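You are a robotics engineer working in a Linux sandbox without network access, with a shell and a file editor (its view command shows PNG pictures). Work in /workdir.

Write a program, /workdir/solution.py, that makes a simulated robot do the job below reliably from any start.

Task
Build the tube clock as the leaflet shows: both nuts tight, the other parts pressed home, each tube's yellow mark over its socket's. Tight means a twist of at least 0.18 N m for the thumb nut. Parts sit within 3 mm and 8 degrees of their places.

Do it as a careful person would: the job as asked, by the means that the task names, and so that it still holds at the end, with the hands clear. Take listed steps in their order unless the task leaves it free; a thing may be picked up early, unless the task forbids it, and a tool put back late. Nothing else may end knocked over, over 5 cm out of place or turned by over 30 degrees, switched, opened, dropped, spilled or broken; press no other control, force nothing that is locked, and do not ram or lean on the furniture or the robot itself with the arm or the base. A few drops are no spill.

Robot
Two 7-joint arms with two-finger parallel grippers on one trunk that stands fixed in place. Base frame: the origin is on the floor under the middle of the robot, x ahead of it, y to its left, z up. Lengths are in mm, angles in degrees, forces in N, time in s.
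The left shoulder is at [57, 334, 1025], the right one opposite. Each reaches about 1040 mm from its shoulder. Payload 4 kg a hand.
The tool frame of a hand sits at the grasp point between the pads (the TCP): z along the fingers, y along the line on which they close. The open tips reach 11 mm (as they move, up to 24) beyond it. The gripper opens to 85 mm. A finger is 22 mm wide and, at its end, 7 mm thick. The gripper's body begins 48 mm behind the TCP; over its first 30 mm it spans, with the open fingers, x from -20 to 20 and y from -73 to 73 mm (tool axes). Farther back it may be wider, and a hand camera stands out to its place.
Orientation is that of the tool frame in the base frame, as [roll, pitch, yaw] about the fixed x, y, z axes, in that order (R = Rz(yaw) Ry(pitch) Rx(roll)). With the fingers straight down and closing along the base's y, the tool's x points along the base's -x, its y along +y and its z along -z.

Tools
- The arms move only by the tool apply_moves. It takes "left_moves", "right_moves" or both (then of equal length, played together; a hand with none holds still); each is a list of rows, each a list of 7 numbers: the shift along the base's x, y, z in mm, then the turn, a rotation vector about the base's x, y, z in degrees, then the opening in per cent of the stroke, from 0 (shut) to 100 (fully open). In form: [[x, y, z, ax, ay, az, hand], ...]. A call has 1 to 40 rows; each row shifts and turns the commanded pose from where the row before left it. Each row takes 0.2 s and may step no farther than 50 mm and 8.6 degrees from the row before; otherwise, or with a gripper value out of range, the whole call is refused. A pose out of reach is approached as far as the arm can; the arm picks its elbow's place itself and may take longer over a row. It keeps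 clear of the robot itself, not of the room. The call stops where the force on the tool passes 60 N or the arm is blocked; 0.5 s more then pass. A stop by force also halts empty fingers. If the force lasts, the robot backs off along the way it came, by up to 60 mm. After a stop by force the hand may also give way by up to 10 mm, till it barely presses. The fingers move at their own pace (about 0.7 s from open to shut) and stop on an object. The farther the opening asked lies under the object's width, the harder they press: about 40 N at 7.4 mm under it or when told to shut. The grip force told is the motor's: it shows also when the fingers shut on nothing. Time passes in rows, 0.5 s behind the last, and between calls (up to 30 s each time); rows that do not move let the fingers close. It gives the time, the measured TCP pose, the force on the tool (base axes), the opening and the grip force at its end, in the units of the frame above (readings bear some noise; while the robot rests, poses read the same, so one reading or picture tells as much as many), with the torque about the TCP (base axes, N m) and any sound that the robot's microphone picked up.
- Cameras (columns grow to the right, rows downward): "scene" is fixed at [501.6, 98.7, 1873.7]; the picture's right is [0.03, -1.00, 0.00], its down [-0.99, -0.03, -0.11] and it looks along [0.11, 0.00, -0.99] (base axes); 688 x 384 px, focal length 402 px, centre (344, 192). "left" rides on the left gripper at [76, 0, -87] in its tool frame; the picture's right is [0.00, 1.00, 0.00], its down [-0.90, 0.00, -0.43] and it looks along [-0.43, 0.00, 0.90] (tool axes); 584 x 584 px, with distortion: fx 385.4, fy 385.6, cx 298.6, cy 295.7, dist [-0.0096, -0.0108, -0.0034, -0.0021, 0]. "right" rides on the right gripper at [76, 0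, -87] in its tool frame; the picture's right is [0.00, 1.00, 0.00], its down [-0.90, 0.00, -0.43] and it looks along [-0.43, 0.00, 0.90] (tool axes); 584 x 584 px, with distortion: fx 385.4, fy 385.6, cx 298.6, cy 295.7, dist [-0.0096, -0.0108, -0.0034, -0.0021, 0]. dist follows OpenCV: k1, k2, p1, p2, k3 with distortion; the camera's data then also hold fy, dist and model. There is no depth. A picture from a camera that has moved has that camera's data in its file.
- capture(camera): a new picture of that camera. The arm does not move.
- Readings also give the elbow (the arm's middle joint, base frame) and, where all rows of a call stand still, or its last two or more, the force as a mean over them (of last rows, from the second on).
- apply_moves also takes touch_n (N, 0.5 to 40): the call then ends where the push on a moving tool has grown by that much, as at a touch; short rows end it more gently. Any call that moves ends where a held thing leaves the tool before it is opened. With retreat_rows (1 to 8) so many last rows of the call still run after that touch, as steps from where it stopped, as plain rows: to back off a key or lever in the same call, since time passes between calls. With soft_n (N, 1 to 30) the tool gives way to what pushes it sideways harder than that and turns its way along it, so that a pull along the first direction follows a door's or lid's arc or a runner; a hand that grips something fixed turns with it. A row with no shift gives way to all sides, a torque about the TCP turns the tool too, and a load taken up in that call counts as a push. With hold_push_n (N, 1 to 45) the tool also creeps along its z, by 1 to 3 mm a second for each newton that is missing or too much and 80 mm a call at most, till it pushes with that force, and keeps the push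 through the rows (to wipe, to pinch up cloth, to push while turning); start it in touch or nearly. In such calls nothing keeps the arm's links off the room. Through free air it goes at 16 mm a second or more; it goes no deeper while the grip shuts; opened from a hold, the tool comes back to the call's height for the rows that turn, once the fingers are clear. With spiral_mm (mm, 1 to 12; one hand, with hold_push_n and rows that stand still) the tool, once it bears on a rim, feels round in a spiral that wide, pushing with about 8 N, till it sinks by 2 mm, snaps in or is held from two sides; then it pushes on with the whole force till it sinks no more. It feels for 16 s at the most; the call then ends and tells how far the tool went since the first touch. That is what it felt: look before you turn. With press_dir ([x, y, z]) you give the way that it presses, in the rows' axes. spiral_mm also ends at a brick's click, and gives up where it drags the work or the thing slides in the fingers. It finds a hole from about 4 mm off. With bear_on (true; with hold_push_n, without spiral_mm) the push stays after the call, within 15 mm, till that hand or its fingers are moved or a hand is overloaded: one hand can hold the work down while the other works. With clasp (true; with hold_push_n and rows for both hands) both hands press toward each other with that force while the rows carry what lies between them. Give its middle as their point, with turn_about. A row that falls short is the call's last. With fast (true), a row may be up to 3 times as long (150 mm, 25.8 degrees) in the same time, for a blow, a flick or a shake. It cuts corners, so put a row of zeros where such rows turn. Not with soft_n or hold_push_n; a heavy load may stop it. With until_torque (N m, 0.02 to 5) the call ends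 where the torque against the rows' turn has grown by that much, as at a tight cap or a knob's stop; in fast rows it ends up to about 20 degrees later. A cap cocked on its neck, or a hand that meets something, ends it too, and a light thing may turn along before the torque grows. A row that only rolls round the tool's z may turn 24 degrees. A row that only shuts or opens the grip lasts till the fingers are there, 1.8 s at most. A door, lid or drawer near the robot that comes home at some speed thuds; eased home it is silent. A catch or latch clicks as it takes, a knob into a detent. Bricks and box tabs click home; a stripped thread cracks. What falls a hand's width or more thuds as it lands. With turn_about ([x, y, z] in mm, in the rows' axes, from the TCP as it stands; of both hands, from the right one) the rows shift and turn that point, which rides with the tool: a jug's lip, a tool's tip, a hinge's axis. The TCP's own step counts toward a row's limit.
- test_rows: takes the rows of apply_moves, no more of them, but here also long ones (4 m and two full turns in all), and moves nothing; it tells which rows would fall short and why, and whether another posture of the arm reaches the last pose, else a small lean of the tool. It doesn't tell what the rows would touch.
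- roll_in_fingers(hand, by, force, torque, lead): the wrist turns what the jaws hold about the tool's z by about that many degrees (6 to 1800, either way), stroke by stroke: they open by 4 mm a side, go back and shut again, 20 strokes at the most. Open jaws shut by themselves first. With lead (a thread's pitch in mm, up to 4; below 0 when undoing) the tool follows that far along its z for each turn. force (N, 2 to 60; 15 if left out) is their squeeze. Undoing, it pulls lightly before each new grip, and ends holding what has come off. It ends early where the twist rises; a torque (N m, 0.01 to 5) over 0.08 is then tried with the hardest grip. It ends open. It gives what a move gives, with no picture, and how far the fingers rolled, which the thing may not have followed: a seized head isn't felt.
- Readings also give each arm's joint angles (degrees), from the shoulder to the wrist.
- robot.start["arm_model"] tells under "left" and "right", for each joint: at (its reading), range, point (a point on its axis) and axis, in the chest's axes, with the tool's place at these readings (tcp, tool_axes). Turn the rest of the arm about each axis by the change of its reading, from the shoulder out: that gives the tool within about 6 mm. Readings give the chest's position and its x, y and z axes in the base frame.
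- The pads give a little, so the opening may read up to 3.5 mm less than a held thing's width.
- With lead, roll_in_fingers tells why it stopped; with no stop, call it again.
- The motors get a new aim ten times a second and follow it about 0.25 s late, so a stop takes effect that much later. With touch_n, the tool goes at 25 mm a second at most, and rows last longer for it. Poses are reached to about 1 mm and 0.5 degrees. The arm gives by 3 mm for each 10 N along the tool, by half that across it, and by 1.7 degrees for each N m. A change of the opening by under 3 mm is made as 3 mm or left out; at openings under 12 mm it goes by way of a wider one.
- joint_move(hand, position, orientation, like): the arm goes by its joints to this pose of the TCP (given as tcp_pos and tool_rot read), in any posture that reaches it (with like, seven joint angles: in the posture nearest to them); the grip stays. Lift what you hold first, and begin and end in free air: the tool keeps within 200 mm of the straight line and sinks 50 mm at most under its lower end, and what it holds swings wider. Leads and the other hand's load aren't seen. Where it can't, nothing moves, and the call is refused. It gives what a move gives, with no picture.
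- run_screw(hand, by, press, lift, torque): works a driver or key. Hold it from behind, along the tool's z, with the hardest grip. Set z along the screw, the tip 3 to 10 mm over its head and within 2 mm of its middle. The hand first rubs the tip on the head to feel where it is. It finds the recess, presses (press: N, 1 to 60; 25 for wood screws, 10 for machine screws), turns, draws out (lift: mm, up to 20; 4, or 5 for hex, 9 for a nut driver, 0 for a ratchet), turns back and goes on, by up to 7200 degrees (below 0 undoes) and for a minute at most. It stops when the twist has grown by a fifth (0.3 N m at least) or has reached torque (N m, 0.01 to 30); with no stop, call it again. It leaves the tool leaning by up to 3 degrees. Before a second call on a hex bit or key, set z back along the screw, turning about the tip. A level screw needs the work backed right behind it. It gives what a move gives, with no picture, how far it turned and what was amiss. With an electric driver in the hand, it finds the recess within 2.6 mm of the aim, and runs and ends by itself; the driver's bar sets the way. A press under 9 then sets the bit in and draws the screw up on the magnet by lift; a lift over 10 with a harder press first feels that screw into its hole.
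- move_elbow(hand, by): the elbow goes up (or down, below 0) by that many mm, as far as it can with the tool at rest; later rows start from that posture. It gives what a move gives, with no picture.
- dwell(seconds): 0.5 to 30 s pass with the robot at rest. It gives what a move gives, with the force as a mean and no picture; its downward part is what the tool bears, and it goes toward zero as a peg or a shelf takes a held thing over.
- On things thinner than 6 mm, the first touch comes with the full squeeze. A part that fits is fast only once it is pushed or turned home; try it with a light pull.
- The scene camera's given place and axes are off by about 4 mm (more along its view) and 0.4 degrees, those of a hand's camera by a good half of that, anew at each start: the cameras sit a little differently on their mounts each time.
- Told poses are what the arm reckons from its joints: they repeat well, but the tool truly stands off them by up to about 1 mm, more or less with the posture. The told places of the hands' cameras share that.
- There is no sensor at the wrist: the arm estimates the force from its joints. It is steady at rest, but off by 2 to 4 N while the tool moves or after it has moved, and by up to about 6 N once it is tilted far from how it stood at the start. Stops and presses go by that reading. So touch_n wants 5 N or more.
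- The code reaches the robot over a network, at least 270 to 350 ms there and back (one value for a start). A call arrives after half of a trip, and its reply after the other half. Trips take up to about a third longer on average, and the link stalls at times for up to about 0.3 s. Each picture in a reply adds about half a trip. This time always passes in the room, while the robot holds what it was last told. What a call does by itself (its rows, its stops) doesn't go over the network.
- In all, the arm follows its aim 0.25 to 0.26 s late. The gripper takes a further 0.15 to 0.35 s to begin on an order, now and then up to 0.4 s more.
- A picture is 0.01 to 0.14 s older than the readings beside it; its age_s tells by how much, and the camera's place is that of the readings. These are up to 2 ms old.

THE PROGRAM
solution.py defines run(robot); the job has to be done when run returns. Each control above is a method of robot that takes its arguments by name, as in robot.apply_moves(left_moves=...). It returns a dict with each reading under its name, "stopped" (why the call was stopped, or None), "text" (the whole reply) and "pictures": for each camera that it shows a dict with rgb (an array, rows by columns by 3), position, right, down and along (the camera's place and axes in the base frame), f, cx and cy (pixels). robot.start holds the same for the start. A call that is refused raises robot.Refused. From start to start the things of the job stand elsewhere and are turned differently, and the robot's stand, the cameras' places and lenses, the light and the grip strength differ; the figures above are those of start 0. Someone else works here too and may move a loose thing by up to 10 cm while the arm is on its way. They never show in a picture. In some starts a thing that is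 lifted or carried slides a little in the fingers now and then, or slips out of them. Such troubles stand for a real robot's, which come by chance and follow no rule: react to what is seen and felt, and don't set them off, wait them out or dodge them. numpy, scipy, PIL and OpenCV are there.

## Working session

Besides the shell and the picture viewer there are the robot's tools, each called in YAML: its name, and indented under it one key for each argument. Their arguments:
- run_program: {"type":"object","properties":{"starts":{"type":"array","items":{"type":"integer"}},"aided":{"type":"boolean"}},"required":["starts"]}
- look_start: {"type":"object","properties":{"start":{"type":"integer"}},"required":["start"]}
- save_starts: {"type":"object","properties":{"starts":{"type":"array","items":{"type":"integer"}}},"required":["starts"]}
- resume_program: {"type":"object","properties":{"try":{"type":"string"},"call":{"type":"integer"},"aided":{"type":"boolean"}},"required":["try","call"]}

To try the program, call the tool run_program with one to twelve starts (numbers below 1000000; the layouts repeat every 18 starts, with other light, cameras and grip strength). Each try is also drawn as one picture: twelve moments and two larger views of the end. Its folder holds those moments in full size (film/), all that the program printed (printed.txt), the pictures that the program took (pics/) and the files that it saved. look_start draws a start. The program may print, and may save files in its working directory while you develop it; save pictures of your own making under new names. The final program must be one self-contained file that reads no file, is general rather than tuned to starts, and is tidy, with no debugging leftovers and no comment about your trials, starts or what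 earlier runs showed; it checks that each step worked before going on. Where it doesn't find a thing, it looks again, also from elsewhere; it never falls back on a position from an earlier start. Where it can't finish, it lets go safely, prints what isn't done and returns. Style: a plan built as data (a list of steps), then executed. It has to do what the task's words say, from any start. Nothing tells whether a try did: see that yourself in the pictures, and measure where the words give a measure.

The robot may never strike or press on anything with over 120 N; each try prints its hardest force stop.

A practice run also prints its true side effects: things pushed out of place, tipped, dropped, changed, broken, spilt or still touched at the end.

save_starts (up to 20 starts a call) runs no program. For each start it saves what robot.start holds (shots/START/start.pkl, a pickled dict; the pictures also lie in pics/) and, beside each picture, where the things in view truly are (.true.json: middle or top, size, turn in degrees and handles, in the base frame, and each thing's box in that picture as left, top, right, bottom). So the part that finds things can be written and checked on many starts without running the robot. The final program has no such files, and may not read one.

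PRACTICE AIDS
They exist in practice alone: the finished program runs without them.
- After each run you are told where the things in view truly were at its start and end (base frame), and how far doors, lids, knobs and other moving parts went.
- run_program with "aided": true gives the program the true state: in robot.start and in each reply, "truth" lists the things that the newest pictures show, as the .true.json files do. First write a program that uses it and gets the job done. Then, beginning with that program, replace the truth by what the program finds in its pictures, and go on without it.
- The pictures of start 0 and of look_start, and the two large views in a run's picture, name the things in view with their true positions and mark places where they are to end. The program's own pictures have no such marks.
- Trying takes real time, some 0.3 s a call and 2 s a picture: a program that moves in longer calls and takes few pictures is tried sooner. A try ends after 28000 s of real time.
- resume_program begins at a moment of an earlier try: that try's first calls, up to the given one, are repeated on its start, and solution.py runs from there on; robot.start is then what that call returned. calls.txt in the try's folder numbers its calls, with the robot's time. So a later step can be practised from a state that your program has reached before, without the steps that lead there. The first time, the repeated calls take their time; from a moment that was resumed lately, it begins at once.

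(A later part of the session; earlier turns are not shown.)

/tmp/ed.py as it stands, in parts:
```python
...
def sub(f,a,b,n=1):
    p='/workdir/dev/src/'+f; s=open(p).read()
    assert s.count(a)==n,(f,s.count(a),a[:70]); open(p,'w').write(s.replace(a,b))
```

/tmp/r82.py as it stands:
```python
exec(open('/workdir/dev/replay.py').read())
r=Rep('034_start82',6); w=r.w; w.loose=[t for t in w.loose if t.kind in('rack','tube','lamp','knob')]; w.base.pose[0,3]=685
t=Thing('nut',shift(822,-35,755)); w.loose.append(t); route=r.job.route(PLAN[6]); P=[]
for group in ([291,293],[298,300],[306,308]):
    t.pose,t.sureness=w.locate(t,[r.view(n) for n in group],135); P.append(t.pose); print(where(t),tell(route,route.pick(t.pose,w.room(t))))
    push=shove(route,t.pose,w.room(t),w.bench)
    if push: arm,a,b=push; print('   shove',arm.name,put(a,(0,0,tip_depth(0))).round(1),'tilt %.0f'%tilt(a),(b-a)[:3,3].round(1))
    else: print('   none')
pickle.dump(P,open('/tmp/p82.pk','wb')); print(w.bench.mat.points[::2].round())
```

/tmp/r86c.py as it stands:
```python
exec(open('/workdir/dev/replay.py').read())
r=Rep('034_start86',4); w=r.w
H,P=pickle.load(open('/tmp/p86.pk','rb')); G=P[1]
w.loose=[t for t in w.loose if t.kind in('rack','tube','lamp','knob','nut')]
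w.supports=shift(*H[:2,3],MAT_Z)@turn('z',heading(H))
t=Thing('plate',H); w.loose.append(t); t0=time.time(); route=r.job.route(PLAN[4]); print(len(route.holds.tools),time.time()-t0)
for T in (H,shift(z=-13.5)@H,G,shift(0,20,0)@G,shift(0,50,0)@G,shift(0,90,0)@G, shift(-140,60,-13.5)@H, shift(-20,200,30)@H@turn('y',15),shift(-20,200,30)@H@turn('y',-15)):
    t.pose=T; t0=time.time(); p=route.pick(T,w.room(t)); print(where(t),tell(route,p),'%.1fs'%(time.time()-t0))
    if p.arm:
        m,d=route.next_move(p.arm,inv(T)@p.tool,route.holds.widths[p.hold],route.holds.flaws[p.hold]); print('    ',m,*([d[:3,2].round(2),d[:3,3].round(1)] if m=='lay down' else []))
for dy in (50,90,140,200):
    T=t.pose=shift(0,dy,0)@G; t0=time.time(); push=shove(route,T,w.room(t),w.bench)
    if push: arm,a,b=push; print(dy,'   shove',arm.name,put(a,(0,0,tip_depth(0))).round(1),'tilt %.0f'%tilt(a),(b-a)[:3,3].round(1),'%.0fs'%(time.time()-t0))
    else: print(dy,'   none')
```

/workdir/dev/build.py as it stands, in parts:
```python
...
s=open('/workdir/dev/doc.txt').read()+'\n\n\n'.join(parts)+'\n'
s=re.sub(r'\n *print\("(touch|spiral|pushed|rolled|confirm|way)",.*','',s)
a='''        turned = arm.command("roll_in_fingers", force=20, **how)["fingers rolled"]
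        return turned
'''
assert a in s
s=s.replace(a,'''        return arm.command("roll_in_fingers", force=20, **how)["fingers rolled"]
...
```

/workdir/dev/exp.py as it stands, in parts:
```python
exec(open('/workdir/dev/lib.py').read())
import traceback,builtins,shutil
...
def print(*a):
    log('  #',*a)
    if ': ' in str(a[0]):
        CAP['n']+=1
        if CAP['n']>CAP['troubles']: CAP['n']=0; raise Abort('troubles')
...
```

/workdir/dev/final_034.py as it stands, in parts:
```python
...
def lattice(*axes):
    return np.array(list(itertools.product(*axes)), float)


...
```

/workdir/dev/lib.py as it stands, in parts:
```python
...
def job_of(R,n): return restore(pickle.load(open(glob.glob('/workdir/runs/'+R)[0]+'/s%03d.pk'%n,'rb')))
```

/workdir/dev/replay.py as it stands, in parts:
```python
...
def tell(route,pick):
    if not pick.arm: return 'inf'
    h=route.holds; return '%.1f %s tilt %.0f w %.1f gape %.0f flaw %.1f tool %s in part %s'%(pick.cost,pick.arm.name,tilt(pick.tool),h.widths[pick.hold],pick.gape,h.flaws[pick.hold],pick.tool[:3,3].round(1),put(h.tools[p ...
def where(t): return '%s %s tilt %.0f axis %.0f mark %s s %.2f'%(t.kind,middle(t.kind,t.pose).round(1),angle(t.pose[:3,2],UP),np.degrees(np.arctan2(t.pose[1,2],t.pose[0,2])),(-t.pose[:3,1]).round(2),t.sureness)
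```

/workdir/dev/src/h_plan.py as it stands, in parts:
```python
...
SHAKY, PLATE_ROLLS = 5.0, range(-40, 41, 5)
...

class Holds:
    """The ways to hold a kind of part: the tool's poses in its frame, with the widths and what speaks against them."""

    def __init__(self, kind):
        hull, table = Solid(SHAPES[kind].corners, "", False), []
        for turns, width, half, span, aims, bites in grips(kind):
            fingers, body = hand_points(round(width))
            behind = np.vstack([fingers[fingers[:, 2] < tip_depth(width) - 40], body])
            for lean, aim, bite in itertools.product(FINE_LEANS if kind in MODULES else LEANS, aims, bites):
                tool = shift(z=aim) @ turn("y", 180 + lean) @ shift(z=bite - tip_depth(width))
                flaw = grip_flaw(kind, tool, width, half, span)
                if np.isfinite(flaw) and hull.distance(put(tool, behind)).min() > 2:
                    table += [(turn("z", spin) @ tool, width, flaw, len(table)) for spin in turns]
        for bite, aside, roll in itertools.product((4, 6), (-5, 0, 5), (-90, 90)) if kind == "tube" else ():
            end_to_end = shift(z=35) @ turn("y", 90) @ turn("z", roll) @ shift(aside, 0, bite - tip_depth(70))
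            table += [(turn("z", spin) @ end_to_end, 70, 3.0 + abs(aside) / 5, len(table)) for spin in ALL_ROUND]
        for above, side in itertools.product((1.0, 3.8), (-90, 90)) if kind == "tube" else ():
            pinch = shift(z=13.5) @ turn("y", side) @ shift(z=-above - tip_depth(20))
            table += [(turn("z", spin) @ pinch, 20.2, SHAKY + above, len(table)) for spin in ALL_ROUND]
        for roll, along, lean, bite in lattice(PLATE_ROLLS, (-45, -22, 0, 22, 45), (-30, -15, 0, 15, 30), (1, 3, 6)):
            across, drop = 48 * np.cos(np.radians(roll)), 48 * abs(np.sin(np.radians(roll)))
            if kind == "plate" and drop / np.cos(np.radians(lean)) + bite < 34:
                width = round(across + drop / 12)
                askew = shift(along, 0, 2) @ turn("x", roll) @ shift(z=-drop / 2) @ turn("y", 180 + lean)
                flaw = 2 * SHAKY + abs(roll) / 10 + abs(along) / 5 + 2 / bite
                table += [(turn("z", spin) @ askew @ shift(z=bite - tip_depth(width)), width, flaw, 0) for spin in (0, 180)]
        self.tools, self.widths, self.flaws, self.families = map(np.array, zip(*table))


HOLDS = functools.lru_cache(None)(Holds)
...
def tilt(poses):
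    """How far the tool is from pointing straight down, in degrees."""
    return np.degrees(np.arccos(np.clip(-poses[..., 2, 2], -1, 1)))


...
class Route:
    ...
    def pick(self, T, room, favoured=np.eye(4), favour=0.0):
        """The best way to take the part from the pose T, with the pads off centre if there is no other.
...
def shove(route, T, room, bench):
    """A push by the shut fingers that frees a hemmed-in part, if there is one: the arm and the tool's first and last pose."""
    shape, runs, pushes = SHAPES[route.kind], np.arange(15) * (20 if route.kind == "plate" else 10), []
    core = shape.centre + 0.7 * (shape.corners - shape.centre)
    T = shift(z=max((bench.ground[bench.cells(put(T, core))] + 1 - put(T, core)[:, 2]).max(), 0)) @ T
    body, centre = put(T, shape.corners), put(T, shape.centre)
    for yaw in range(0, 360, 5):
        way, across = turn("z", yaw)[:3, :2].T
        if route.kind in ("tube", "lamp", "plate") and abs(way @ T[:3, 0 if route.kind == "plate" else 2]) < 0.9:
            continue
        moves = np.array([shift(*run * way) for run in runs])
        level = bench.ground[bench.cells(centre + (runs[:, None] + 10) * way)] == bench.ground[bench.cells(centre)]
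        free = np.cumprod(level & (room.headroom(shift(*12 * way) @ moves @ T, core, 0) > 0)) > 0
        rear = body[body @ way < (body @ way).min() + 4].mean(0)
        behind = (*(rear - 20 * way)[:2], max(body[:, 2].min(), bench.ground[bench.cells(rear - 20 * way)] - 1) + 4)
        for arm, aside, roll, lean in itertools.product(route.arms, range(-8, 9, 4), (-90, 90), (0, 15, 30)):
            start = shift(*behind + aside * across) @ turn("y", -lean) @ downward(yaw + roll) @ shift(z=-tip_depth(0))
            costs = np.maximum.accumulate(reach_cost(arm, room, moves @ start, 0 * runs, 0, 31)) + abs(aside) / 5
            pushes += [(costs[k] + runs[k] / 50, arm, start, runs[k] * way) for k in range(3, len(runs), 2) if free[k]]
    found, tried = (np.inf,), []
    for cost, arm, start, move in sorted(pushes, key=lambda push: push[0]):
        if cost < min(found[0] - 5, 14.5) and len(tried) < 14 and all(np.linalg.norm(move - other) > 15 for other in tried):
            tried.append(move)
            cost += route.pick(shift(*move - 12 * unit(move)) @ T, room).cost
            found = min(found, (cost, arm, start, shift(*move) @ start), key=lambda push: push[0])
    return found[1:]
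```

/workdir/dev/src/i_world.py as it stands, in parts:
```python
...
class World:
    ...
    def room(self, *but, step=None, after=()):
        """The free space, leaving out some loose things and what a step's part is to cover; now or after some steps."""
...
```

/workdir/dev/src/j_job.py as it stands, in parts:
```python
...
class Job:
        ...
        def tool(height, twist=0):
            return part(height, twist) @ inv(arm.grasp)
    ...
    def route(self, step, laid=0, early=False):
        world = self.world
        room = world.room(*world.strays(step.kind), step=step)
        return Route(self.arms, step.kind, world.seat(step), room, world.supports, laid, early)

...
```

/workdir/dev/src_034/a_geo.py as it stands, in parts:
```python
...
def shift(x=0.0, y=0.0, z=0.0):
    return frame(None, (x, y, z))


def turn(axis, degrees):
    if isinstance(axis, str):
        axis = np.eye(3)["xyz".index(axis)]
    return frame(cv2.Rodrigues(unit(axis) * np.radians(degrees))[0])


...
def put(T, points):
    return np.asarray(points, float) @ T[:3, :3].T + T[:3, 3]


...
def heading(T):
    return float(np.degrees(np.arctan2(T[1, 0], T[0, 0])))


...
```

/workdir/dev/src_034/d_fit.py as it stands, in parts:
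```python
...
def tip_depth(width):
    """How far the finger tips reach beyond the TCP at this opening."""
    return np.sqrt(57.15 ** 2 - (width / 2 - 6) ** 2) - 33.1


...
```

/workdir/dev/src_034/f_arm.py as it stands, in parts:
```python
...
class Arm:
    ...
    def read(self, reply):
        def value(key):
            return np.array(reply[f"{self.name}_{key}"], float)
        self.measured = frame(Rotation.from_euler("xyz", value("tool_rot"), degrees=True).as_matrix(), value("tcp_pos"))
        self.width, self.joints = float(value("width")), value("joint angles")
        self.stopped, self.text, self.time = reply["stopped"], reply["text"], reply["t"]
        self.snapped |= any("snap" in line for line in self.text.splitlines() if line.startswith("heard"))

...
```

run_program:
  starts: [86,82,76,85]
  aided: true

```text
start 86: the program ran to its end; ended at 270 s after 125 calls; force stops 0; side effects: none; picture: runs/035_start86/film.png
truly, at the start (base frame, mm): cover plate middle [717.0, -270.0, 776.0], turned -90.0 degrees; driver module middle [540.0, -200.0, 770.0], turned 9.0 degrees; timer module middle [530.0, -63.0, 769.0], turned 13.0 degrees; power module middle [650.0, -207.0, 773.0], turned -128.0 degrees; thumb nut middle [575.0, -156.0, 769.0], turned 0.0 degrees; setting knob middle [564.0, -409.0, 770.0], turned 15.0 degrees; colon lamp middle [562.0, 214.0, 793.0], turned -90.0 degrees; thumb nut middle [520.0, -291.0, 769.0], turned 166.0 degrees; setting knob middle [514.0, -366.0, 770.0], turned 99.0 degrees; colon lamp middle [632.0, 214.0, 793.0], turned -90.0 degrees; number tube middle [711.0, 162.0, 772.0], turned 175.0 degrees; number tube middle [730.0, 317.0, 772.0], turned -38.0 degrees; number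 tube middle [557.0, 143.0, 772.0], turned -179.0 degrees; number tube middle [598.0, 322.0, 772.0], turned 159.0 degrees; number tube middle [709.0, 241.0, 772.0], turned -73.0 degrees; number tube middle [580.0, 369.0, 784.0], turned -84.0 degrees
truly, at the end (base frame, mm): cover plate middle [688.0, 0.0, 822.0], turned -90.0 degrees; driver module middle [540.0, -200.0, 770.0], turned 9.0 degrees; timer module middle [530.0, -63.0, 769.0], turned 13.0 degrees; power module middle [648.0, -206.0, 773.0], turned -130.0 degrees; thumb nut middle [575.0, -156.0, 769.0], turned 0.0 degrees; setting knob middle [564.0, -409.0, 770.0], turned 15.0 degrees; colon lamp middle [562.0, 214.0, 793.0], turned -90.0 degrees; thumb nut middle [520.0, -291.0, 769.0], turned 166.0 degrees; setting knob middle [514.0, -366.0, 770.0], turned 99.0 degrees; colon lamp middle [632.0, 214.0, 793.0], turned -90.0 degrees; number tube middle [710.0, 162.0, 772.0], turned -173.0 degrees; number tube middle [730.0, 317.0, 772.0], turned -38.0 degrees; number tube middle [557.0, 143.0, 772.0], turned -179.0 degrees; number tube middle [598.0, 322.0, 772.0], turned 159.0 degrees; number tube middle [709.0, 241.0, 772.0], turned -73.0 degrees; number tube middle [580.0, 369.0, 783.0], turned -84.0 degrees
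truly, parts that move: blue press top turns from 0 (shut) to 20 (open) degrees: 0 at the start, 0 to 0 on the way, 0 at the end
['plate ok'] real 557

start 82: the program ran to its end; ended at 429 s after 193 calls; force stops 0; side effects: none; picture: runs/035_start82/film.png
truly, at the start (base frame, mm): cover plate middle [767.0, -220.0, 776.0], turned -90.0 degrees; driver module middle [810.0, 47.0, 770.0], turned 104.0 degrees; timer module middle [563.0, -18.0, 769.0], turned 162.0 degrees; power module middle [558.0, -286.0, 773.0], turned -67.0 degrees; thumb nut middle [697.0, -273.0, 769.0], turned 64.0 degrees; setting knob middle [701.0, -397.0, 758.0], turned 11.0 degrees; colon lamp middle [612.0, 264.0, 793.0], turned -90.0 degrees; thumb nut middle [822.0, -35.0, 762.0], turned -72.0 degrees; setting knob middle [617.0, -310.0, 770.0], turned -31.0 degrees; colon lamp middle [682.0, 264.0, 793.0], turned -90.0 degrees; number tube middle [597.0, 183.0, 772.0], turned -107.0 degrees; number tube middle [654.0, 346.0, 772.0], turned -15.0 degrees; number tube middle [578.0, 434.0, 772.0], turned 142.0 degrees; number tube middle [759.0, 492.0, 760.0], turned -118.0 degrees; number tube middle [711.0, 327.0, 772.0], turned 173.0 degrees; number tube middle [680.0, 216.0, 772.0], turned -111.0 degrees
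truly, at the end (base frame, mm): cover plate middle [802.0, 18.0, 769.0], turned -88.0 degrees; driver module middle [837.0, 50.0, 758.0], turned 86.0 degrees; timer module middle [563.0, -18.0, 769.0], turned 162.0 degrees; power module middle [558.0, -286.0, 773.0], turned -67.0 degrees; thumb nut middle [697.0, -273.0, 769.0], turned 64.0 degrees; setting knob middle [701.0, -397.0, 758.0], turned 11.0 degrees; thumb nut middle [831.0, -29.0, 763.0], turned -85.0 degrees; setting knob middle [617.0, -310.0, 770.0], turned -31.0 degrees; number tube middle [597.0, 183.0, 772.0], turned -107.0 degrees; number tube middle [654.0, 346.0, 772.0], turned -12.0 degrees; number tube middle [578.0, 434.0, 772.0], turned 142.0 degrees; number tube middle [759.0, 492.0, 760.0], turned -118.0 degrees; number tube middle [711.0, 327.0, 772.0], turned 173.0 degrees; number tube middle [680.0, 216.0, 772.0], turned -111.0 degrees; blue press top middle [681.0, -443.0, 850.0], turned to 0.0 degrees (shut 0.0, open 20.0); gel bottle cap middle [681.0, -443.0, 836.0], turned 154.0 degrees
truly, parts that move: blue press top turns from 0 (shut) to 20 (open) degrees: 0 at the start, 0 to 0 on the way, 0 at the end
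["plate Abort('troubles')"] real 722

start 76: the program ran to its end; ended at 344 s after 167 calls; force stops 0; side effects: none; picture: runs/035_start76/film.png
truly, at the start (base frame, mm): cover plate middle [667.0, -270.0, 776.0], turned -90.0 degrees; driver module middle [490.0, -19.0, 770.0], turned -77.0 degrees; timer module middle [469.0, -190.0, 769.0], turned -66.0 degrees; power module middle [475.0, -142.0, 773.0], turned -83.0 degrees; thumb nut middle [462.0, 73.0, 769.0], turned -18.0 degrees; setting knob middle [560.0, -226.0, 770.0], turned -90.0 degrees; colon lamp middle [512.0, 214.0, 793.0], turned -90.0 degrees; thumb nut middle [502.0, -367.0, 769.0], turned 109.0 degrees; setting knob middle [453.0, -357.0, 770.0], turned -66.0 degrees; colon lamp middle [582.0, 214.0, 793.0], turned -90.0 degrees; number tube middle [546.0, 365.0, 772.0], turned -10.0 degrees; number tube middle [661.0, 161.0, 772.0], turned -115.0 degrees; number tube middle [810.0, -27.0, 760.0], turned 159.0 degrees; number tube middle [660.0, 379.0, 772.0], turned -49.0 degrees; number tube middle [513.0, 131.0, 772.0], turned 57.0 degrees; number tube middle [461.0, 321.0, 771.0], turned -61.0 degrees
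truly, at the end (base frame, mm): cover plate middle [639.0, 1.0, 822.0], turned -90.0 degrees; driver module middle [490.0, -19.0, 770.0], turned -77.0 degrees; timer module middle [469.0, -190.0, 769.0], turned -66.0 degrees; power module middle [475.0, -142.0, 773.0], turned -83.0 degrees; thumb nut middle [462.0, 73.0, 769.0], turned -18.0 degrees; setting knob middle [560.0, -226.0, 770.0], turned -90.0 degrees; colon lamp middle [512.0, 214.0, 793.0], turned -90.0 degrees; thumb nut middle [502.0, -367.0, 769.0], turned 109.0 degrees; setting knob middle [453.0, -357.0, 770.0], turned -66.0 degrees; colon lamp middle [582.0, 214.0, 793.0], turned -90.0 degrees; number tube middle [546.0, 365.0, 772.0], turned -10.0 degrees; number tube middle [661.0, 161.0, 772.0], turned -116.0 degrees; number tube middle [810.0, -27.0, 760.0], turned 159.0 degrees; number tube middle [660.0, 379.0, 772.0], turned -49.0 degrees; number tube middle [512.0, 131.0, 772.0], turned 57.0 degrees; number tube middle [461.0, 321.0, 771.0], turned -63.0 degrees
truly, parts that move: blue press top turns from 0 (shut) to 20 (open) degrees: 0 at the start, 0 to 0 on the way, 0 at the end
['plate ok'] real 674

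start 85: the program ran to its end; ended at 367 s after 147 calls; force stops 0; side effects: none; picture: runs/035_start85/film.png
truly, at the start (base frame, mm): cover plate middle [717.0, -220.0, 776.0], turned -90.0 degrees; driver module middle [769.0, -51.0, 767.0], turned 35.0 degrees; timer module middle [533.0, -139.0, 769.0], turned 117.0 degrees; power module middle [514.0, -375.0, 767.0], turned 82.0 degrees; thumb nut middle [547.0, 5.0, 769.0], turned -144.0 degrees; setting knob middle [622.0, -180.0, 770.0], turned -172.0 degrees; colon lamp middle [562.0, 264.0, 793.0], turned -90.0 degrees; thumb nut middle [750.0, 33.0, 769.0], turned -150.0 degrees; setting knob middle [659.0, -316.0, 770.0], turned 38.0 degrees; colon lamp middle [632.0, 264.0, 793.0], turned -90.0 degrees; number tube middle [692.0, 445.0, 772.0], turned -53.0 degrees; number tube middle [691.0, 223.0, 772.0], turned -180.0 degrees; number tube middle [592.0, 388.0, 772.0], turned 0.0 degrees; number tube middle [735.0, 318.0, 772.0], turned 106.0 degrees; number tube middle [519.0, 77.0, 772.0], turned -179.0 degrees; number tube middle [700.0, 341.0, 772.0], turned 91.0 degrees
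truly, at the end (base frame, mm): cover plate middle [702.0, 24.0, 815.0], turned -90.0 degrees; driver module middle [781.0, -50.0, 764.0], turned 24.0 degrees; timer module middle [533.0, -139.0, 769.0], turned 117.0 degrees; power module middle [514.0, -375.0, 767.0], turned 82.0 degrees; thumb nut middle [547.0, 5.0, 769.0], turned -144.0 degrees; setting knob middle [622.0, -180.0, 770.0], turned -172.0 degrees; colon lamp middle [562.0, 264.0, 793.0], turned -90.0 degrees; thumb nut middle [750.0, 33.0, 769.0], turned -150.0 degrees; setting knob middle [659.0, -316.0, 770.0], turned 38.0 degrees; colon lamp middle [632.0, 264.0, 793.0], turned -90.0 degrees; number tube middle [692.0, 445.0, 772.0], turned -53.0 degrees; number tube middle [691.0, 223.0, 772.0], turned -180.0 degrees; number tube middle [592.0, 388.0, 772.0], turned 0.0 degrees; number tube middle [735.0, 318.0, 772.0], turned 106.0 degrees; number tube middle [519.0, 77.0, 772.0], turned -179.0 degrees; number tube middle [700.0, 341.0, 772.0], turned 91.0 degrees
truly, parts that move: blue press top turns from 0 (shut) to 20 (open) degrees: 0 at the start, 0 to 0 on the way, 0 at the end
["plate Abort('troubles')"] real 645
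```

```bash
cd /workdir; for s in 86 82 76 85; do echo "#### $s"; grep -E "=====|  # .*: |locate|  pick|  move" runs/035_start$s/log.txt | cut -c1-170 | uniq | head -70; done
```

```text
#### 86
===== plate
  pick 0.1 right tilt 8 w 48 gape 16.0 flaw 0.0 0s
  locate 38 plate 8 [ 0.1 -0.5 -0.8 -0.5  0.  -0.1] 1.2 err [ 1.  -0.2  0.8] tilt 0/0 0s
  pick 0.1 right tilt 7 w 48 gape 16.0 flaw 0.0 0s
  locate 40 plate 8 [ 0.  -0.1  0.4  0.1 -0.1 -0. ] 1.11 err [ 1.  -0.3  1.2] tilt 0/0 0s
  pick 0.1 right tilt 7 w 48 gape 16.0 flaw 0.0 0s
  move seat
===== drop 0.48 35
  # 109 s, cover plate: the plate isn't in the right hand as it should be
  locate 56 plate 135 [ 5.3  3.  10.6 -0.7 -0.1 -0.2] 0.87 err [0.6 0.1 1.6] tilt 4/0 2s
  pick 17.5 right tilt 45 w 48 gape 16.0 flaw 1.6 0s
  locate 58 plate 8 [ 0.5 -0.8 -0.3 -0.1  0.  -0.4] 0.92 err [ 1.1 -0.7  1.3] tilt 4/0 0s
  pick 17.5 right tilt 45 w 48 gape 16.0 flaw 1.6 0s
  locate 60 plate 8 [ 0.  -0.3 -0.9  0.3 -0.1  0.1] 0.79 err [ 1.1 -0.9  0.4] tilt 4/0 0s
  pick 16.5 right tilt 30 w 48 gape 16.0 flaw 1.7 0s
  move seat
===== drop 0.48 0
  # 145 s, cover plate: the plate isn't in the right hand as it should be
  locate 77 plate 135 [ 30.6 -17.   11.6  -3.3   5.3 -41.8] 1.05 err [1.  0.6 3.6] tilt 7/6 6s
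  pick 16.8 right tilt 40 w 48 gape 6.0 flaw 0.8 0s
  locate 79 plate 8 [ 0.5 -0.6 -2.6 -4.9 -6.1  0.6] 1.14 err [1.2 0.2 1. ] tilt 7/6 0s
  pick 18.7 right tilt 26 w 48 gape 6.0 flaw 1.7 0s
  locate 81 plate 8 [-0.1 -0.2 -0.1 -0.4 -0.5  0.1] 1.08 err [1.1 0.  1. ] tilt 7/7 0s
  pick 15.0 right tilt 26 w 48 gape 6.0 flaw 0.7 0s
  move seat
===== drop 0.2 0
  # 191 s, cover plate: the plate isn't in the right hand as it should be
  locate 97 plate 135 [ 42.6   4.   10.6   4.1  24.2 -44.3] 0.99 err [1.8 0.8 3.4] tilt 18/24 5s
  pick 11.4 right tilt 28 w 48 gape 16.0 flaw 0.0 0s
  locate 99 plate 8 [ 0.2 -0.4 -2.9 -2.4 -2.5  0.2] 1.05 err [2.  0.4 0.6] tilt 18/20 3s
  pick 6.8 right tilt 26 w 48 gape 16.0 flaw 1.7 0s
  locate 101 plate 8 [ 0.   0.3 -0.  -0.8 -0.6  0. ] 1.13 err [2.  0.8 0.5] tilt 18/19 6s
  pick 6.7 right tilt 25 w 48 gape 16.0 flaw 1.7 0s
  move seat
#### 82
===== plate
  pick 2.1 right tilt 30 w 48 gape 16.0 flaw 0.0 0s
  locate 38 plate 8 [ 0.1  0.9 -0.2  0.4  0.  -0.1] 1.05 err [-1.2  2.9 -0.3] tilt 0/0 0s
  pick 2.2 right tilt 30 w 48 gape 16.0 flaw 0.0 0s
  locate 40 plate 8 [ 0.   0.1  0.2 -0.  -0.   0. ] 0.96 err [-1.2  3.  -0.1] tilt 0/0 0s
  pick 2.1 right tilt 30 w 48 gape 16.0 flaw 0.0 0s
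  move seat
===== drop 0.35 15
  # 110 s, cover plate: the plate isn't in the right hand as it should be
  locate 56 plate 135 [ 2.8 -1.1 18.7  6.  24.4 -4.4] 1.05 err [-0.8  2.1 -1.4] tilt 21/25 4s
  pick 102.7 right tilt 20 w 45 gape 16.0 flaw 12.8 0s
  locate 58 plate 8 [  0.6   9.2 -10.   -1.5 -18.3  -1.6] 0.85 err [ -0.8  11.3 -11.3] tilt 21/8 2s
  pick 18.4 right tilt 36 w 48 gape 16.0 flaw 1.7 0s
  locate 60 plate 8 [-0.8 -9.8 13.2  1.8 18.8  1.8] 0.96 err [-0.9  1.5  1.7] tilt 21/26 4s
  pick 103.0 right tilt 20 w 45 gape 16.0 flaw 12.8 0s
  move lay down
  locate 76 plate 135 [  0.2   1.5 -10.3   0.1 -24.9   0.1] 1.18 err [-1.1  1.4 -0.1] tilt 0/0 1s
  pick 11.3 right tilt 30 w 48 gape 16.0 flaw 0.0 0s
  locate 78 plate 8 [ 0.1  1.2 -0.3  0.3  0.   0. ] 1.03 err [-1.   2.6 -0.5] tilt 0/0 0s
  pick 11.3 right tilt 30 w 48 gape 16.0 flaw 0.0 0s
  locate 80 plate 8 [ 0.1  0.   0.4 -0.1 -0.2  0. ] 0.95 err [-0.9  2.6 -0.1] tilt 0/0 0s
  pick 11.3 right tilt 30 w 48 gape 16.0 flaw 0.0 0s
  move seat
===== drop 0.6 -10
  # 194 s, cover plate: the plate isn't in the right hand as it should be
  locate 97 plate 135 [59.9 -9.1 10.6  1.4 15.6 -3.1] 1.05 err [ 0.2  1.7 -1.5] tilt 11/16 6s
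  pick inf 0s
  locate 101 plate 135 [-0.9  0.4  0.9 -0.   0.8  0.1] 1.01 err [-0.6  2.2 -0.5] tilt 11/16 2s
  pick 136.2 right tilt 16 w 46 gape 16.0 flaw 23.0 0s
  locate 103 plate 8 [ 0.9  1.8 -1.3  0.5 -2.4  0.1] 1.07 err [ 0.2  3.9 -1.9] tilt 11/14 3s
  pick 135.1 right tilt 31 w 47 gape 16.0 flaw 22.5 0s
  locate 105 plate 8 [-0.6 -2.6  3.3 -0.1  2.7 -0. ] 0.96 err [-0.4  1.3  1.4] tilt 11/17 3s
  pick 115.1 right tilt 8 w 45 gape 16.0 flaw 23.5 0s
  locate 107 plate 8 [ 0.1  0.8 -0.6  0.2 -0.4  0. ] 0.98 err [-0.3  2.2  0.8] tilt 11/16 4s
  pick 114.7 right tilt 17 w 46 gape 16.0 flaw 23.0 0s
  move lay down
  locate 123 plate 135 [  0.8   0.5  -8.5   0.3 -19.9   0.4] 1.17 err [-1.5  1.4 -0.3] tilt 0/0 1s
  pick 11.3 right tilt 30 w 48 gape 16.0 flaw 0.0 0s
  locate 125 plate 8 [-0.1  1.6 -0.1  0.1 -0.1  0. ] 1.04 err [-1.6  3.  -0.4] tilt 0/0 0s
  pick 11.3 right tilt 30 w 48 gape 16.0 flaw 0.0 0s
  locate 127 plate 8 [ 0.1 -0.2  0.4 -0.  -0.2  0. ] 1.05 err [-1.4  2.8 -0. ] tilt 0/0 0s
  pick 11.3 right tilt 30 w 48 gape 16.0 flaw 0.0 0s
  move seat
===== drop 0.9 0
  # 296 s, cover plate: the plate isn't in the right hand as it should be
  locate 143 plate 135 [59.2 -4.6  6.2 -0.1  0.   1.2] 0.9 err [ 0.4 -0.6  1.2] tilt 170/0 1s
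  pick inf 0s
  locate 147 plate 135 [ 0.3  0.1 -3.8 -0.1 -0.  -0. ] 0.96 err [ 0.7 -0.6 -2.6] tilt 170/0 1s
  pick inf 0s
  # 314 s, cover plate: the plate lies where the fingers can't get at it
  pick inf 0s
  locate 154 plate 135 [ 0.   0.  -0.1 -0.1  0.1 -0. ] 0.95 err [ 0.8 -0.5 -2.7] tilt 170/0 1s
  pick inf 0s
  # 331 s, cover plate: the plate lies where the fingers can't get at it
  pick inf 0s
  locate 162 plate 135 [-0.4  0.3 -0.1 -0.1  0.  -0. ] 0.97 err [ 0.3 -0.2 -2.9] tilt 170/0 1s
  pick inf 0s
  # 349 s, cover plate: the plate lies where the fingers can't get at it
  pick inf 0s
  locate 169 plate 135 [ 0.5 -0.1  0.6 -0.1  0.1  0. ] 0.97 err [ 0.8 -0.3 -2.2] tilt 170/0 1s
  pick inf 0s
  # 365 s, cover plate: the plate lies where the fingers can't get at it
  pick inf 0s
  locate 177 plate 135 [-0.1 -0.2 -0.7 -0.   0.  -0. ] 0.98 err [ 0.7 -0.5 -2.9] tilt 170/0 1s
  pick inf 0s
  # 382 s, cover plate: the plate lies where the fingers can't get at it
  pick inf 0s
  locate 184 plate 135 [-0.1  0.2  0.2 -0.1  0.   0. ] 0.96 err [ 0.6 -0.3 -2.7] tilt 170/1 2s
  pick inf 0s
  # 401 s, cover plate: the plate lies where the fingers can't get at it
#### 76
===== plate
  pick 0.0 right tilt 0 w 48 gape 16.0 flaw 0.0 0s
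  locate 38 plate 8 [ 1.   0.3 -0.7  0.3  0.3  0. ] 1.14 err [-1.2 -0.4 -0.2] tilt 0/0 0s
  pick 0.0 right tilt 0 w 48 gape 16.0 flaw 0.0 0s
  locate 40 plate 8 [ 0.1  0.2 -0.1 -0.1 -0.   0. ] 1.14 err [-1.1 -0.2 -0.3] tilt 0/0 0s
  pick 0.0 right tilt 0 w 48 gape 16.0 flaw 0.0 0s
  move seat
===== drop 0.48 35
  # 113 s, cover plate: the plate isn't in the right hand as it should be
  locate 56 plate 135 [ 0.6 -0.5 14.5  0.4 37.4 -0.3] 1.07 err [-1.9 -0.8  0.1] tilt 36/37 5s
  pick 104.9 right tilt 2 w 42 gape 16.0 flaw 14.2 0s
  locate 58 plate 8 [ 1.4 -0.2  3.  -2.5  2.7 -0.6] 0.91 err [-0.4 -0.9  3. ] tilt 36/40 3s
  pick 101.2 right tilt 19 w 45 gape 16.0 flaw 18.9 0s
  locate 60 plate 8 [ 0.4 -0.3 -1.1  2.4  1.9  0.3] 0.95 err [ 0.1 -1.2  1.9] tilt 36/42 3s
  pick 104.8 right tilt 16 w 42 gape 16.0 flaw 14.2 0s
  locate 62 plate 8 [-0.1  0.1 -0.5  0.2 -0.4 -0. ] 0.95 err [-0.1 -1.1  1.4] tilt 36/42 6s
  pick 104.6 right tilt 16 w 42 gape 16.0 flaw 14.2 0s
  move lay down
  locate 78 plate 135 [ -1.2  -0.8 -13.5   0.1 -34.9   0.9] 1.2 err [-1.4 -0.5  0.3] tilt 0/0 1s
  pick 9.1 right tilt 0 w 48 gape 16.0 flaw 0.0 0s
  locate 80 plate 8 [ 0.6  0.1 -0.5  0.3 -0.1  0. ] 1.14 err [-0.8 -0.4 -0.2] tilt 0/0 0s
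  pick 9.1 right tilt 0 w 48 gape 16.0 flaw 0.0 0s
  locate 82 plate 8 [-0.   0.3 -0.3 -0.1  0.1 -0. ] 1.14 err [-0.8 -0.1 -0.5] tilt 0/0 0s
  pick 9.1 right tilt 0 w 48 gape 16.0 flaw 0.0 0s
  move seat
===== drop 0.48 0
  # 207 s, cover plate: the plate isn't in the right hand as it should be
  locate 99 plate 135 [ 31.1 -11.3  11.2   0.1   0.1 -31.2] 0.72 err [-2.5 -1.5  3.2] tilt 5/0 1s
  pick 104.1 right tilt 15 w 48 gape 16.0 flaw 14.7 0s
  locate 101 plate 8 [ 1.5  0.1 -0.8 -0.1  0.  -1.3] 0.95 err [-0.9 -1.5  2.4] tilt 5/0 0s
  pick 103.2 right tilt 0 w 48 gape 6.0 flaw 19.3 0s
  locate 103 plate 8 [-0.2 -0.1 -1.4 -0.1  0.1  0. ] 0.77 err [-1.1 -1.5  1. ] tilt 5/0 0s
  pick 102.4 right tilt 0 w 48 gape 6.0 flaw 19.3 0s
  move lay down
  locate 119 plate 135 [ 0.9  1.2  0.4 -0.2  0.   0.8] 1.2 err [-1.3 -0.5  0.4] tilt 0/0 1s
  pick 2.3 right tilt 0 w 48 gape 16.0 flaw 1.1 0s
  locate 121 plate 8 [ 0.9  0.  -0.7  0.2  0.   0. ] 1.14 err [-0.4 -0.5 -0.3] tilt 0/0 0s
  pick 9.1 right tilt 0 w 48 gape 16.0 flaw 0.0 0s
  locate 123 plate 8 [-0.   0.2 -0.2 -0.   0.1  0. ] 1.14 err [-0.5 -0.3 -0.5] tilt 0/0 0s
  pick 9.1 right tilt 0 w 48 gape 16.0 flaw 0.0 0s
  move seat
===== drop 0.2 0
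  # 278 s, cover plate: the plate isn't in the right hand as it should be
  locate 139 plate 135 [ 50.1   5.4   6.1   2.8  22.7 -39.6] 1.02 err [-0.4 -0.8  1. ] tilt 17/23 3s
  pick 4.7 right tilt 24 w 48 gape 16.0 flaw 1.6 0s
  locate 141 plate 8 [-1.3  0.5 -3.1 -2.8 -3.1  0.5] 1.18 err [-1.8 -0.2 -2.1] tilt 17/19 0s
  pick 9.9 right tilt 20 w 48 gape 16.0 flaw 0.2 0s
  locate 143 plate 8 [ 0.5 -0.1  0.8 -0.5 -1.1  0.1] 0.93 err [-1.3 -0.3 -1.3] tilt 17/17 0s
  pick 9.6 right tilt 19 w 48 gape 16.0 flaw 0.0 0s
  move seat
#### 85
===== plate
  pick 0.4 right tilt 15 w 48 gape 16.0 flaw 0.0 0s
  locate 38 plate 8 [ 0.5 -0.7 -0.1 -0.4  0.1 -0.1] 1.22 err [ 0.1 -0.4 -0.2] tilt 0/0 0s
  pick 0.4 right tilt 15 w 48 gape 16.0 flaw 0.0 0s
  locate 40 plate 8 [ 0.   0.1  0.4  0.1 -0.1 -0. ] 1.1 err [ 0.1 -0.2  0.1] tilt 0/0 0s
  pick 0.4 right tilt 15 w 48 gape 16.0 flaw 0.0 0s
  move seat
===== drop 0.35 15
  # 114 s, cover plate: the plate isn't in the right hand as it should be
  locate 56 plate 135 [ 37.   -4.5   9.9   3.9  29.4 -35. ] 0.89 err [1.  0.3 1.7] tilt 24/29 4s
  pick 9.0 right tilt 47 w 48 gape 6.0 flaw 1.6 0s
  locate 58 plate 8 [-0.7  1.3 -5.7 -2.2 -4.6  0.2] 1.08 err [ 0.2  1.7 -3.9] tilt 24/24 2s
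  pick 16.9 right tilt 34 w 48 gape 16.0 flaw 1.7 0s
  locate 60 plate 8 [-0.2 -1.3  1.9  0.1  0.9  0. ] 1.08 err [ 0.   0.4 -2. ] tilt 24/25 0s
  pick 13.2 right tilt 35 w 48 gape 16.0 flaw 0.7 0s
  move seat
===== drop 0.6 -10
  # 157 s, cover plate: the plate isn't in the right hand as it should be
  locate 77 plate 135 [-0.2 -0.5 75.6  0.4  2.7 -0.1] 0.97 err [-0.2  0.5  0.6] tilt 0/3 5s
  pick 0.4 right tilt 15 w 48 gape 16.0 flaw 0.0 0s
  locate 79 plate 8 [ 0.2 -0.3  0.1 -0.1 -2.2 -0. ] 1.11 err [-0.1  0.2  0.7] tilt 0/1 2s
  pick 0.4 right tilt 15 w 48 gape 16.0 flaw 0.0 0s
  locate 81 plate 8 [ 0.1 -0.  -0.1 -0.1 -0.  -0. ] 1.0 err [0.  0.2 0.6] tilt 0/1 4s
  pick 0.4 right tilt 15 w 48 gape 16.0 flaw 0.0 0s
  move seat
===== drop 0.9 0
  # 208 s, cover plate: the plate isn't in the right hand as it should be
  locate 97 plate 135 [  4.3 -85.8  36.1   2.   85.2   2.4] 0.72 err [ -4.5 -86.4 -16.7] tilt 71/85 6s
  pick inf 0s
  locate 102 plate 135 [  0.7 103.8  -0.8  -2.9  -2.7  -0.6] 0.91 err [ -3.8  17.4 -17.5] tilt 71/83 4s
  pick inf 0s
  # 238 s, cover plate: the plate lies where the fingers can't get at it
  pick inf 0s
  locate 109 plate 135 [   1.   -20.2    9.6    0.7 -175.3   -5.3] 0.94 err [-6.8 -2.8 -8.3] tilt 71/93 3s
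  pick inf 0s
  # 260 s, cover plate: the plate lies where the fingers can't get at it
  pick inf 0s
  locate 116 plate 135 [-0.  16.8  4.  -2.  -1.  -0.2] 0.96 err [-6.8 14.1 -4.2] tilt 71/94 4s
  pick inf 0s
  # 278 s, cover plate: the plate lies where the fingers can't get at it
  pick inf 0s
  locate 124 plate 135 [ 0.2  0.3  1.1  1.1 -0.2  0.1] 0.89 err [-6.7 14.3 -3.1] tilt 71/94 3s
  pick inf 0s
  # 298 s, cover plate: the plate lies where the fingers can't get at it
  pick inf 0s
  locate 131 plate 135 [-0.6 -3.4  3.2 -3.   0.2 -0.4] 0.87 err [-7.3 11.   0.1] tilt 71/94 3s
  pick inf 0s
  # 316 s, cover plate: the plate lies where the fingers can't get at it
  pick inf 0s
  locate 139 plate 135 [ 0.3  2.7  0.9  0.7 -0.6  0.1] 0.94 err [-7.  13.7  1. ] tilt 71/94 4s
  pick inf 0s
  # 337 s, cover plate: the plate lies where the fingers can't get at it
  pick inf 0s
  locate 146 plate 135 [ -2.5 -46.5  -7.8  -0.8 176.7  10.6] 0.83 err [ -5.5 -32.8  -6.4] tilt 71/83 4s
  pick inf 0s
  # 356 s, cover plate: the plate lies where the fingers can't get at it
    pick, views = self.free(thing, route, balky or looks > 2), []
```

```bash
cd /workdir; cat > /tmp/e6.py <<'EOF'
exec(open('/tmp/ed.py').read())
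sub('h_plan.py','''np.arange(15) * (20 if route.kind == "plate" else 10), []''','''np.arange(0, 270 if route.kind == "plate" else 150, 10), []''')
sub('h_plan.py','''    for yaw in range(0, 360, 5):
        way, across = turn("z", yaw)[:3, :2].T
        if route.kind in ("tube", "lamp", "plate") and abs(way @ T[:3, 0 if route.kind == "plate" else 2]) < 0.9:
''','''    for yaw in heading(T) + np.arange(0, 360, 90) if route.kind == "plate" else range(0, 360, 5):
        way, across = turn("z", yaw)[:3, :2].T
        if route.kind in ("tube", "lamp") and abs(way @ T[:3, 2]) < 0.9:
''')
sub('h_plan.py','len(tried) < 14','len(tried) < 24')
EOF
python3 /tmp/e6.py; python3 /tmp/r86c.py | tail -4
cat > /tmp/r82e.py <<'EOF'
exec(open('/workdir/dev/lib.py').read())
def tell(route,pick):
    if not pick.arm: return 'inf'
    h=route.holds; return '%.1f %s tilt %.0f w %.1f gape %.0f flaw %.1f tool %s'%(pick.cost,pick.arm.name,tilt(pick.tool),h.widths[pick.hold],pick.gape,h.flaws[pick.hold],pick.tool[:3,3].round(1))
job=job_of('035_start82',int(sorted(glob.glob('/workdir/runs/035_start82/s*.pk'))[0][-6:-3])); w=job.world
w.loose=[t for t in w.loose if t.kind not in MODULES]; t=[t for t in w.loose if t.kind=='plate'][0]; route=job.route(PLAN[4]); print(w.base.pose[:3,3])
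for p in ((802,18,762),(802,-100,762),(790,-250,762),(780,18,762),(840,18,750)):
    T=t.pose=shift(*p)@turn('z',-88); pk=route.pick(T,w.room(t)); print(p,tell(route,pk))
    if not pk.arm:
        t0=time.time(); push=shove(route,T,w.room(t),w.bench)
        if push: arm,a,b=push; print('   shove',arm.name,put(a,(0,0,tip_depth(0))).round(1),'tilt %.0f'%tilt(a),(b-a)[:3,3].round(1),'%.0fs'%(time.time()-t0))
        else: print('   none')
EOF
python3 /tmp/r82e.py; grep -n "def heading" -A3 dev/src/a_geo.py; sed -n '/drop 0.35/,/drop 0.6/p' runs/035_start82/log.txt | grep -v "^  \(locate\|pick\)" | cut -c1-190 | head -50
```

```text
50    shove left [746.2  53.9 767.4] tilt 15 [ -1.8 -90.    0. ] 1s
90    shove left [746.2  93.9 767.4] tilt 15 [  -2.5 -130.     0. ] 1s
140    shove left [746.2 143.9 767.4] tilt 15 [  -3.3 -170.     0. ] 1s
200    shove left [746.2 203.9 767.4] tilt 15 [  -4.5 -230.     0. ] 2s
[713.58  48.93 760.95]
(802, 18, 762) inf
   none
(802, -100, 762) inf
   none
(790, -250, 762) inf
   shove right [ 834.  -248.5  766.4] tilt 15 [-30.  -1.   0.] 1s
(780, 18, 762) inf
   none
(840, 18, 750) inf
   none
64:def heading(T):
65-    return float(np.degrees(np.arctan2(T[1, 0], T[0, 0])))
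66-
67-
===== drop 0.35 15
46 apply r [771.6, -131.8, 867.8] F [-1.5, -0.1, -1.2] w 48.0 36 J [9, 22, -39, 86, -89] t 105
47 apply r [771.6, -131.9, 868.1] F [-1.7, -1.2, -0.4] w 70.6 0 J [9, 22, -39, 86, -89] t 106
48 apply r [771.6, -131.9, 867.8] F [-1.5, -1.1, -0.3] w 0.0 28 J [9, 22, -39, 86, -89] t 108
49 apply r [771.6, -131.9, 867.8] F [-1.5, -1.0, -0.8] w 0.0 28 J [9, 22, -39, 86, -89] t 110
  # 110 s, cover plate: the plate isn't in the right hand as it should be
50 apply l [421.1, 479.1, 1069.8] F [-0.1, -0.4, -0.1] w 85.0 0 J [-7, 89, 1, 79, 21] t 111
51 apply r [771.5, -132.2, 877.8] F [-0.6, -1.4, -0.8] w 0.0 28 J [9, 21, -38, 87, -90] t 112
52 apply r [421.1, -479.4, 1059.1] F [-0.3, -1.3, 0.6] w 84.6 0 J [8, 91, -2, 77, 24] t 116
53 apply r [710.3, -170.2, 903.3] F [-0.3, -1.3, -1.2] w 84.6 0 J [5, 74, 3, 44, -18] t 120
55 apply r [710.5, -79.5, 900.8] F [-1.8, -1.8, -0.6] w 84.6 0 J [7, 65, 4, 50, -26] t 122
57 apply r [773.2, -93.6, 878.9] F [-0.8, -0.4, -1.0] w 84.6 0 J [10, 17, -29, 87, -104] t 131
59 apply r [774.5, -126.9, 834.1] F [-0.7, -0.2, 0.9] w 84.6 0 J [2, 14, -38, 89, -97] t 135
61 apply r [775.3, -132.0, 814.5] F [-2.0, -0.5, -0.3] w 60.8 0 J [9, 26, -29, 79, -97] t 142
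62 apply r touch_n=8 [775.1, -131.9, 790.1] F [-0.8, -0.4, 0.5] M [-0.01, -0.06, 0.03] w 60.8 0 J [9, 28, -30, 76, -96] t 144
63 apply r [774.8, -131.6, 786.8] F [-0.5, -1.4, 0.7] w 60.8 0 J [9, 28, -30, 76, -96] t 145
64 apply r [774.9, -131.7, 787.2] F [-0.4, -1.5, 0.8] w 46.4 37 J [9, 28, -30, 76, -96] t 147
65 apply r [774.9, -132.0, 816.8] F [-1.5, -0.3, -2.3] w 46.4 36 J [9, 26, -29, 79, -97] t 149
  grasp [66] [ 0.2 -0.5  0.3 -0.  -0.2 -0.1] 0.88 err [-0.8 -0.2  1. ] tilt 21/26 0s
  move lay down
67 apply r [766.6, -221.3, 803.2] F [-0.9, -1.1, -1.1] w 46.4 36 J [10, 30, -25, 80, -86] t 153
  grasp [68] [-0.1  0.  -0.1 -0.  -0.1 -0. ] 0.91 err [-0.4 -0.7  1.7] tilt 20/25 0s
69 apply r touch_n=8 [767.1, -222.0, 793.6] F [-1.0, -0.1, -1.5] M [-0.19, -0.23, 0.04] w 46.4 36 J [10, 31, -25, 79, -86] t 156
70 apply r touch_n=5 [767.1, -222.3, 787.2] F [-0.7, -0.2, 0.5] M [0.05, -0.1, 0.05] w 46.4 36 J [10, 31, -25, 78, -86] t 158
    > stopped in row 7 (right hand): TOUCH
71 apply r [767.3, -222.4, 787.2] F [-0.8, -0.4, 0.7] w 67.9 0 J [10, 30, -25, 79, -86] t 159
72 apply r [766.9, -222.0, 812.3] F [-1.2, -2.2, -0.8] w 68.2 0 J [10, 28, -25, 82, -87] t 161
73 apply r [704.4, -262.6, 902.9] F [-0.6, 0.2, -0.1] w 85.0 0 J [1, 80, 3, 41, -9] t 165
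75 apply r [705.1, -173.7, 902.0] F [0.5, -1.0, -1.3] w 85.0 0 J [4, 75, 4, 43, -18] t 167
77 apply r [766.5, -189.5, 880.9] F [-1.6, -0.7, 0.7] w 85.0 0 J [3, 26, -33, 87, -86] t 173
79 apply r [766.7, -222.0, 831.5] F [-1.6, -0.1, -0.1] w 85.0 0 J [3, 27, -33, 85, -81] t 175
81 apply r [766.3, -221.7, 812.4] F [-1.8, -1.5, 0.3] w 64.0 0 J [2, 30, -33, 82, -79] t 178
82 apply r touch_n=8 [766.8, -221.6, 786.9] F [-1.4, -0.2, 1.0] M [-0.16, -0.02, -0.01] w 64.0 0 J [2, 30, -33, 80, -78] t 180
83 apply r [766.8, -221.6, 786.9] F [-1.4, -0.7, 1.2] w 48.0 36 J [2, 30, -33, 80, -78] t 182
84 apply r [766.0, -221.5, 815.7] F [0.0, -1.2, -2.5] w 48.0 36 J [2, 30, -33, 82, -79] t 185
  grasp [85] [0.1 0.1 0.3 0.1 0.3 0.3] 0.82 err [-1.1  3.2 -0.2] tilt 0/0 1s
  move seat
===== drop 0.6 -10
```

```bash
cd /workdir; python3 dev/build.py; cat dev/doc.txt; cat dev/tail.py; awk 'length>130' solution.py; python3 -m pyflakes solution.py 2>&1 | head; python3 -c "
import solution as s
print({k:len(s.HOLDS(k).tools) for k in ('plate','nut','knob')})"; grep -n "print(" solution.py; cp solution.py dev/final_036.py; wc -l solution.py
```

```text
unused def press
unused def lay
unused def screw
127044 2342 lines; longest 130 prints 3
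"""Builds the tube clock: three modules, the cover plate, two thumb nuts, two knobs, two lamps and six tubes.

The hands' cameras look over the bench, and models of the kit's parts are matched to the pictures. For each step of
PLAN a part is picked up, brought into a hold that suits its seat (from hand to hand, or laid down and taken anew),
guided in by sight and touch, made fast and checked. After any trouble the robot looks again and repeats the step.

Lengths are in mm and angles in degrees; a pose is a 4 x 4 matrix in the robot's base frame.
"""
def run(robot):
    job = Job(robot)
    for n, step in enumerate(PLAN):
        try:
            job.carry_out(step)
        except Trouble as trouble:
            print(f"Giving up, as {trouble}. Not done: {', '.join(left.name for left in PLAN[n:] if left.kind)}.")
            break
    else:
        print("The clock is built.")
    job.finish()
python3.13: No module named pyflakes
{'plate': 2398, 'nut': 2928, 'knob': 3528}
899:    def footprint(self, things, margin):
1662:            known = np.minimum(known, np.where(self.bench.footprint([(SHAPES[step.kind], seat)], 0), seat[2, 3], np.inf))
1692:        near, self.loose = bench.footprint([(Shape([bench.mat]), np.eye(4))], 130) & bench.on_table, []
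1713:                    near &= ~bench.footprint([(thing.shape, thing.pose)], 2)
1991:            under = world.bench.footprint([(thing.shape, world.supports)], 0)
2319:                print(f"{self.arms[0].time:.0f} s, {step.name}: {trouble}")
2338:            print(f"Giving up, as {trouble}. Not done: {', '.join(left.name for left in PLAN[n:] if left.kind)}.")
2341:        print("The clock is built.")
2342 solution.py
```

```bash
cd /workdir; cat > /tmp/e7.py <<'EOF'
exec(open('/tmp/ed.py').read())
sub('h_plan.py','''        for roll, along, lean, bite in lattice(PLATE_ROLLS, (-45, -22, 0, 22, 45), (-30, -15, 0, 15, 30), (1, 3, 6)):
            across, drop = 48 * np.cos(np.radians(roll)), 48 * abs(np.sin(np.radians(roll)))
            if kind == "plate" and drop / np.cos(np.radians(lean)) + bite < 34:
                width = round(across + drop / 12)
                askew = shift(along, 0, 2) @ turn("x", roll) @ shift(z=-drop / 2) @ turn("y", 180 + lean)
                flaw = 2 * SHAKY + abs(roll) / 10 + abs(along) / 5 + 2 / bite
                table += [(turn("z", spin) @ askew @ shift(z=bite - tip_depth(width)), width, flaw, 0) for spin in (0, 180)]
''','''        for tool, width, flaw in makeshift_grips() if kind == "plate" else ():
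            table += [(turn("z", spin) @ tool, width, flaw, len(table)) for spin in (0, 180)]
''')
sub('h_plan.py','''class Holds:''','''def makeshift_grips():
    """Holds askew or off centre, only good for putting a fallen plate back on its supports: tool, width and flaw."""
    for roll, along, lean, bite in lattice(PLATE_ROLLS, (-45, -22, 0, 22, 45), range(-30, 31, 15), (1, 3, 6)):
        across, drop = 48 * np.cos(np.radians(roll)), 48 * abs(np.sin(np.radians(roll)))
        width, flaw = round(across + drop / 12), 2 * SHAKY + abs(roll) / 10 + abs(along) / 5 + 2 / bite
        lower_edge = shift(along, 0, 2) @ turn("x", roll) @ shift(z=-drop / 2)
        if drop / np.cos(np.radians(lean)) + bite < 34:
            yield lower_edge @ turn("y", 180 + lean) @ shift(z=bite - tip_depth(width)), width, flaw


class Holds:''')
EOF
python3 /tmp/e7.py; python3 /tmp/r86c.py | head -8;  python3 /tmp/r82.py | head -3; python3 dev/build.py; awk 'length>130' solution.py; python3 -c "
import solution as s
print({k:len(s.HOLDS(k).tools) for k in ('plate','nut','knob')})"; cp solution.py dev/final_036.py; diff dev/final_034.py solution.py | grep -c '^[<>]'
```

```text
2398 0.48073577880859375
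plate [ 718.  -269.6  777.5] tilt 0 axis 146 mark [-1.  0. -0.] s 1.00 0.1 right tilt 7 w 48.0 gape 16 flaw 0.0 tool [ 717.9 -271.   788.5] in part [-1.3  0.  -7.9] 0.2s
     seat
plate [ 718.  -269.6  764. ] tilt 0 axis 146 mark [-1.  0. -0.] s 1.00 13.2 right tilt 0 w 48.0 gape 16 flaw 1.1 tool [ 717.9 -269.6  783.6] in part [-0.   0.   0.5] 0.1s
     seat
plate [ 739.4 -138.   780.2] tilt 39 axis -1 mark [-0.78  0.01  0.63] s 1.00 100.4 right tilt 1 w 39.0 gape 16 flaw 20.4 tool [ 738.9 -160.   786.1] in part [ 22.   10.6 -10.6] 0.1s
     lay down [0.   0.64 0.77] [ 0.   0.  27.4]
plate [ 739.4 -118.   780.2] tilt 39 axis -1 mark [-0.78  0.01  0.63] s 1.00 105.0 right tilt 1 w 39.0 gape 16 flaw 25.0 tool [ 738.4 -163.   786.1] in part [ 45.   10.6 -10.6] 0.1s
nut [820.2 -34.1 761.1] tilt 49 axis 8 mark [ 0.65  0.05 -0.75] s 0.90 39.4 right tilt 26 w 25.6 gape 16 flaw 0.0 tool [817.6 -34.5 782.3] in part [-0.  -3.9  9. ]
   none
nut [820.2 -33.9 760.7] tilt 49 axis 6 mark [ 0.65 -0.24 -0.72] s 0.88 30.8 right tilt 26 w 25.6 gape 10 flaw 0.0 tool [817.6 -34.2 782. ] in part [ 1.  -3.7  9. ]
unused def press
unused def lay
unused def screw
127250 2347 lines; longest 130 prints 3
{'plate': 2398, 'nut': 2928, 'knob': 3528}
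95
```

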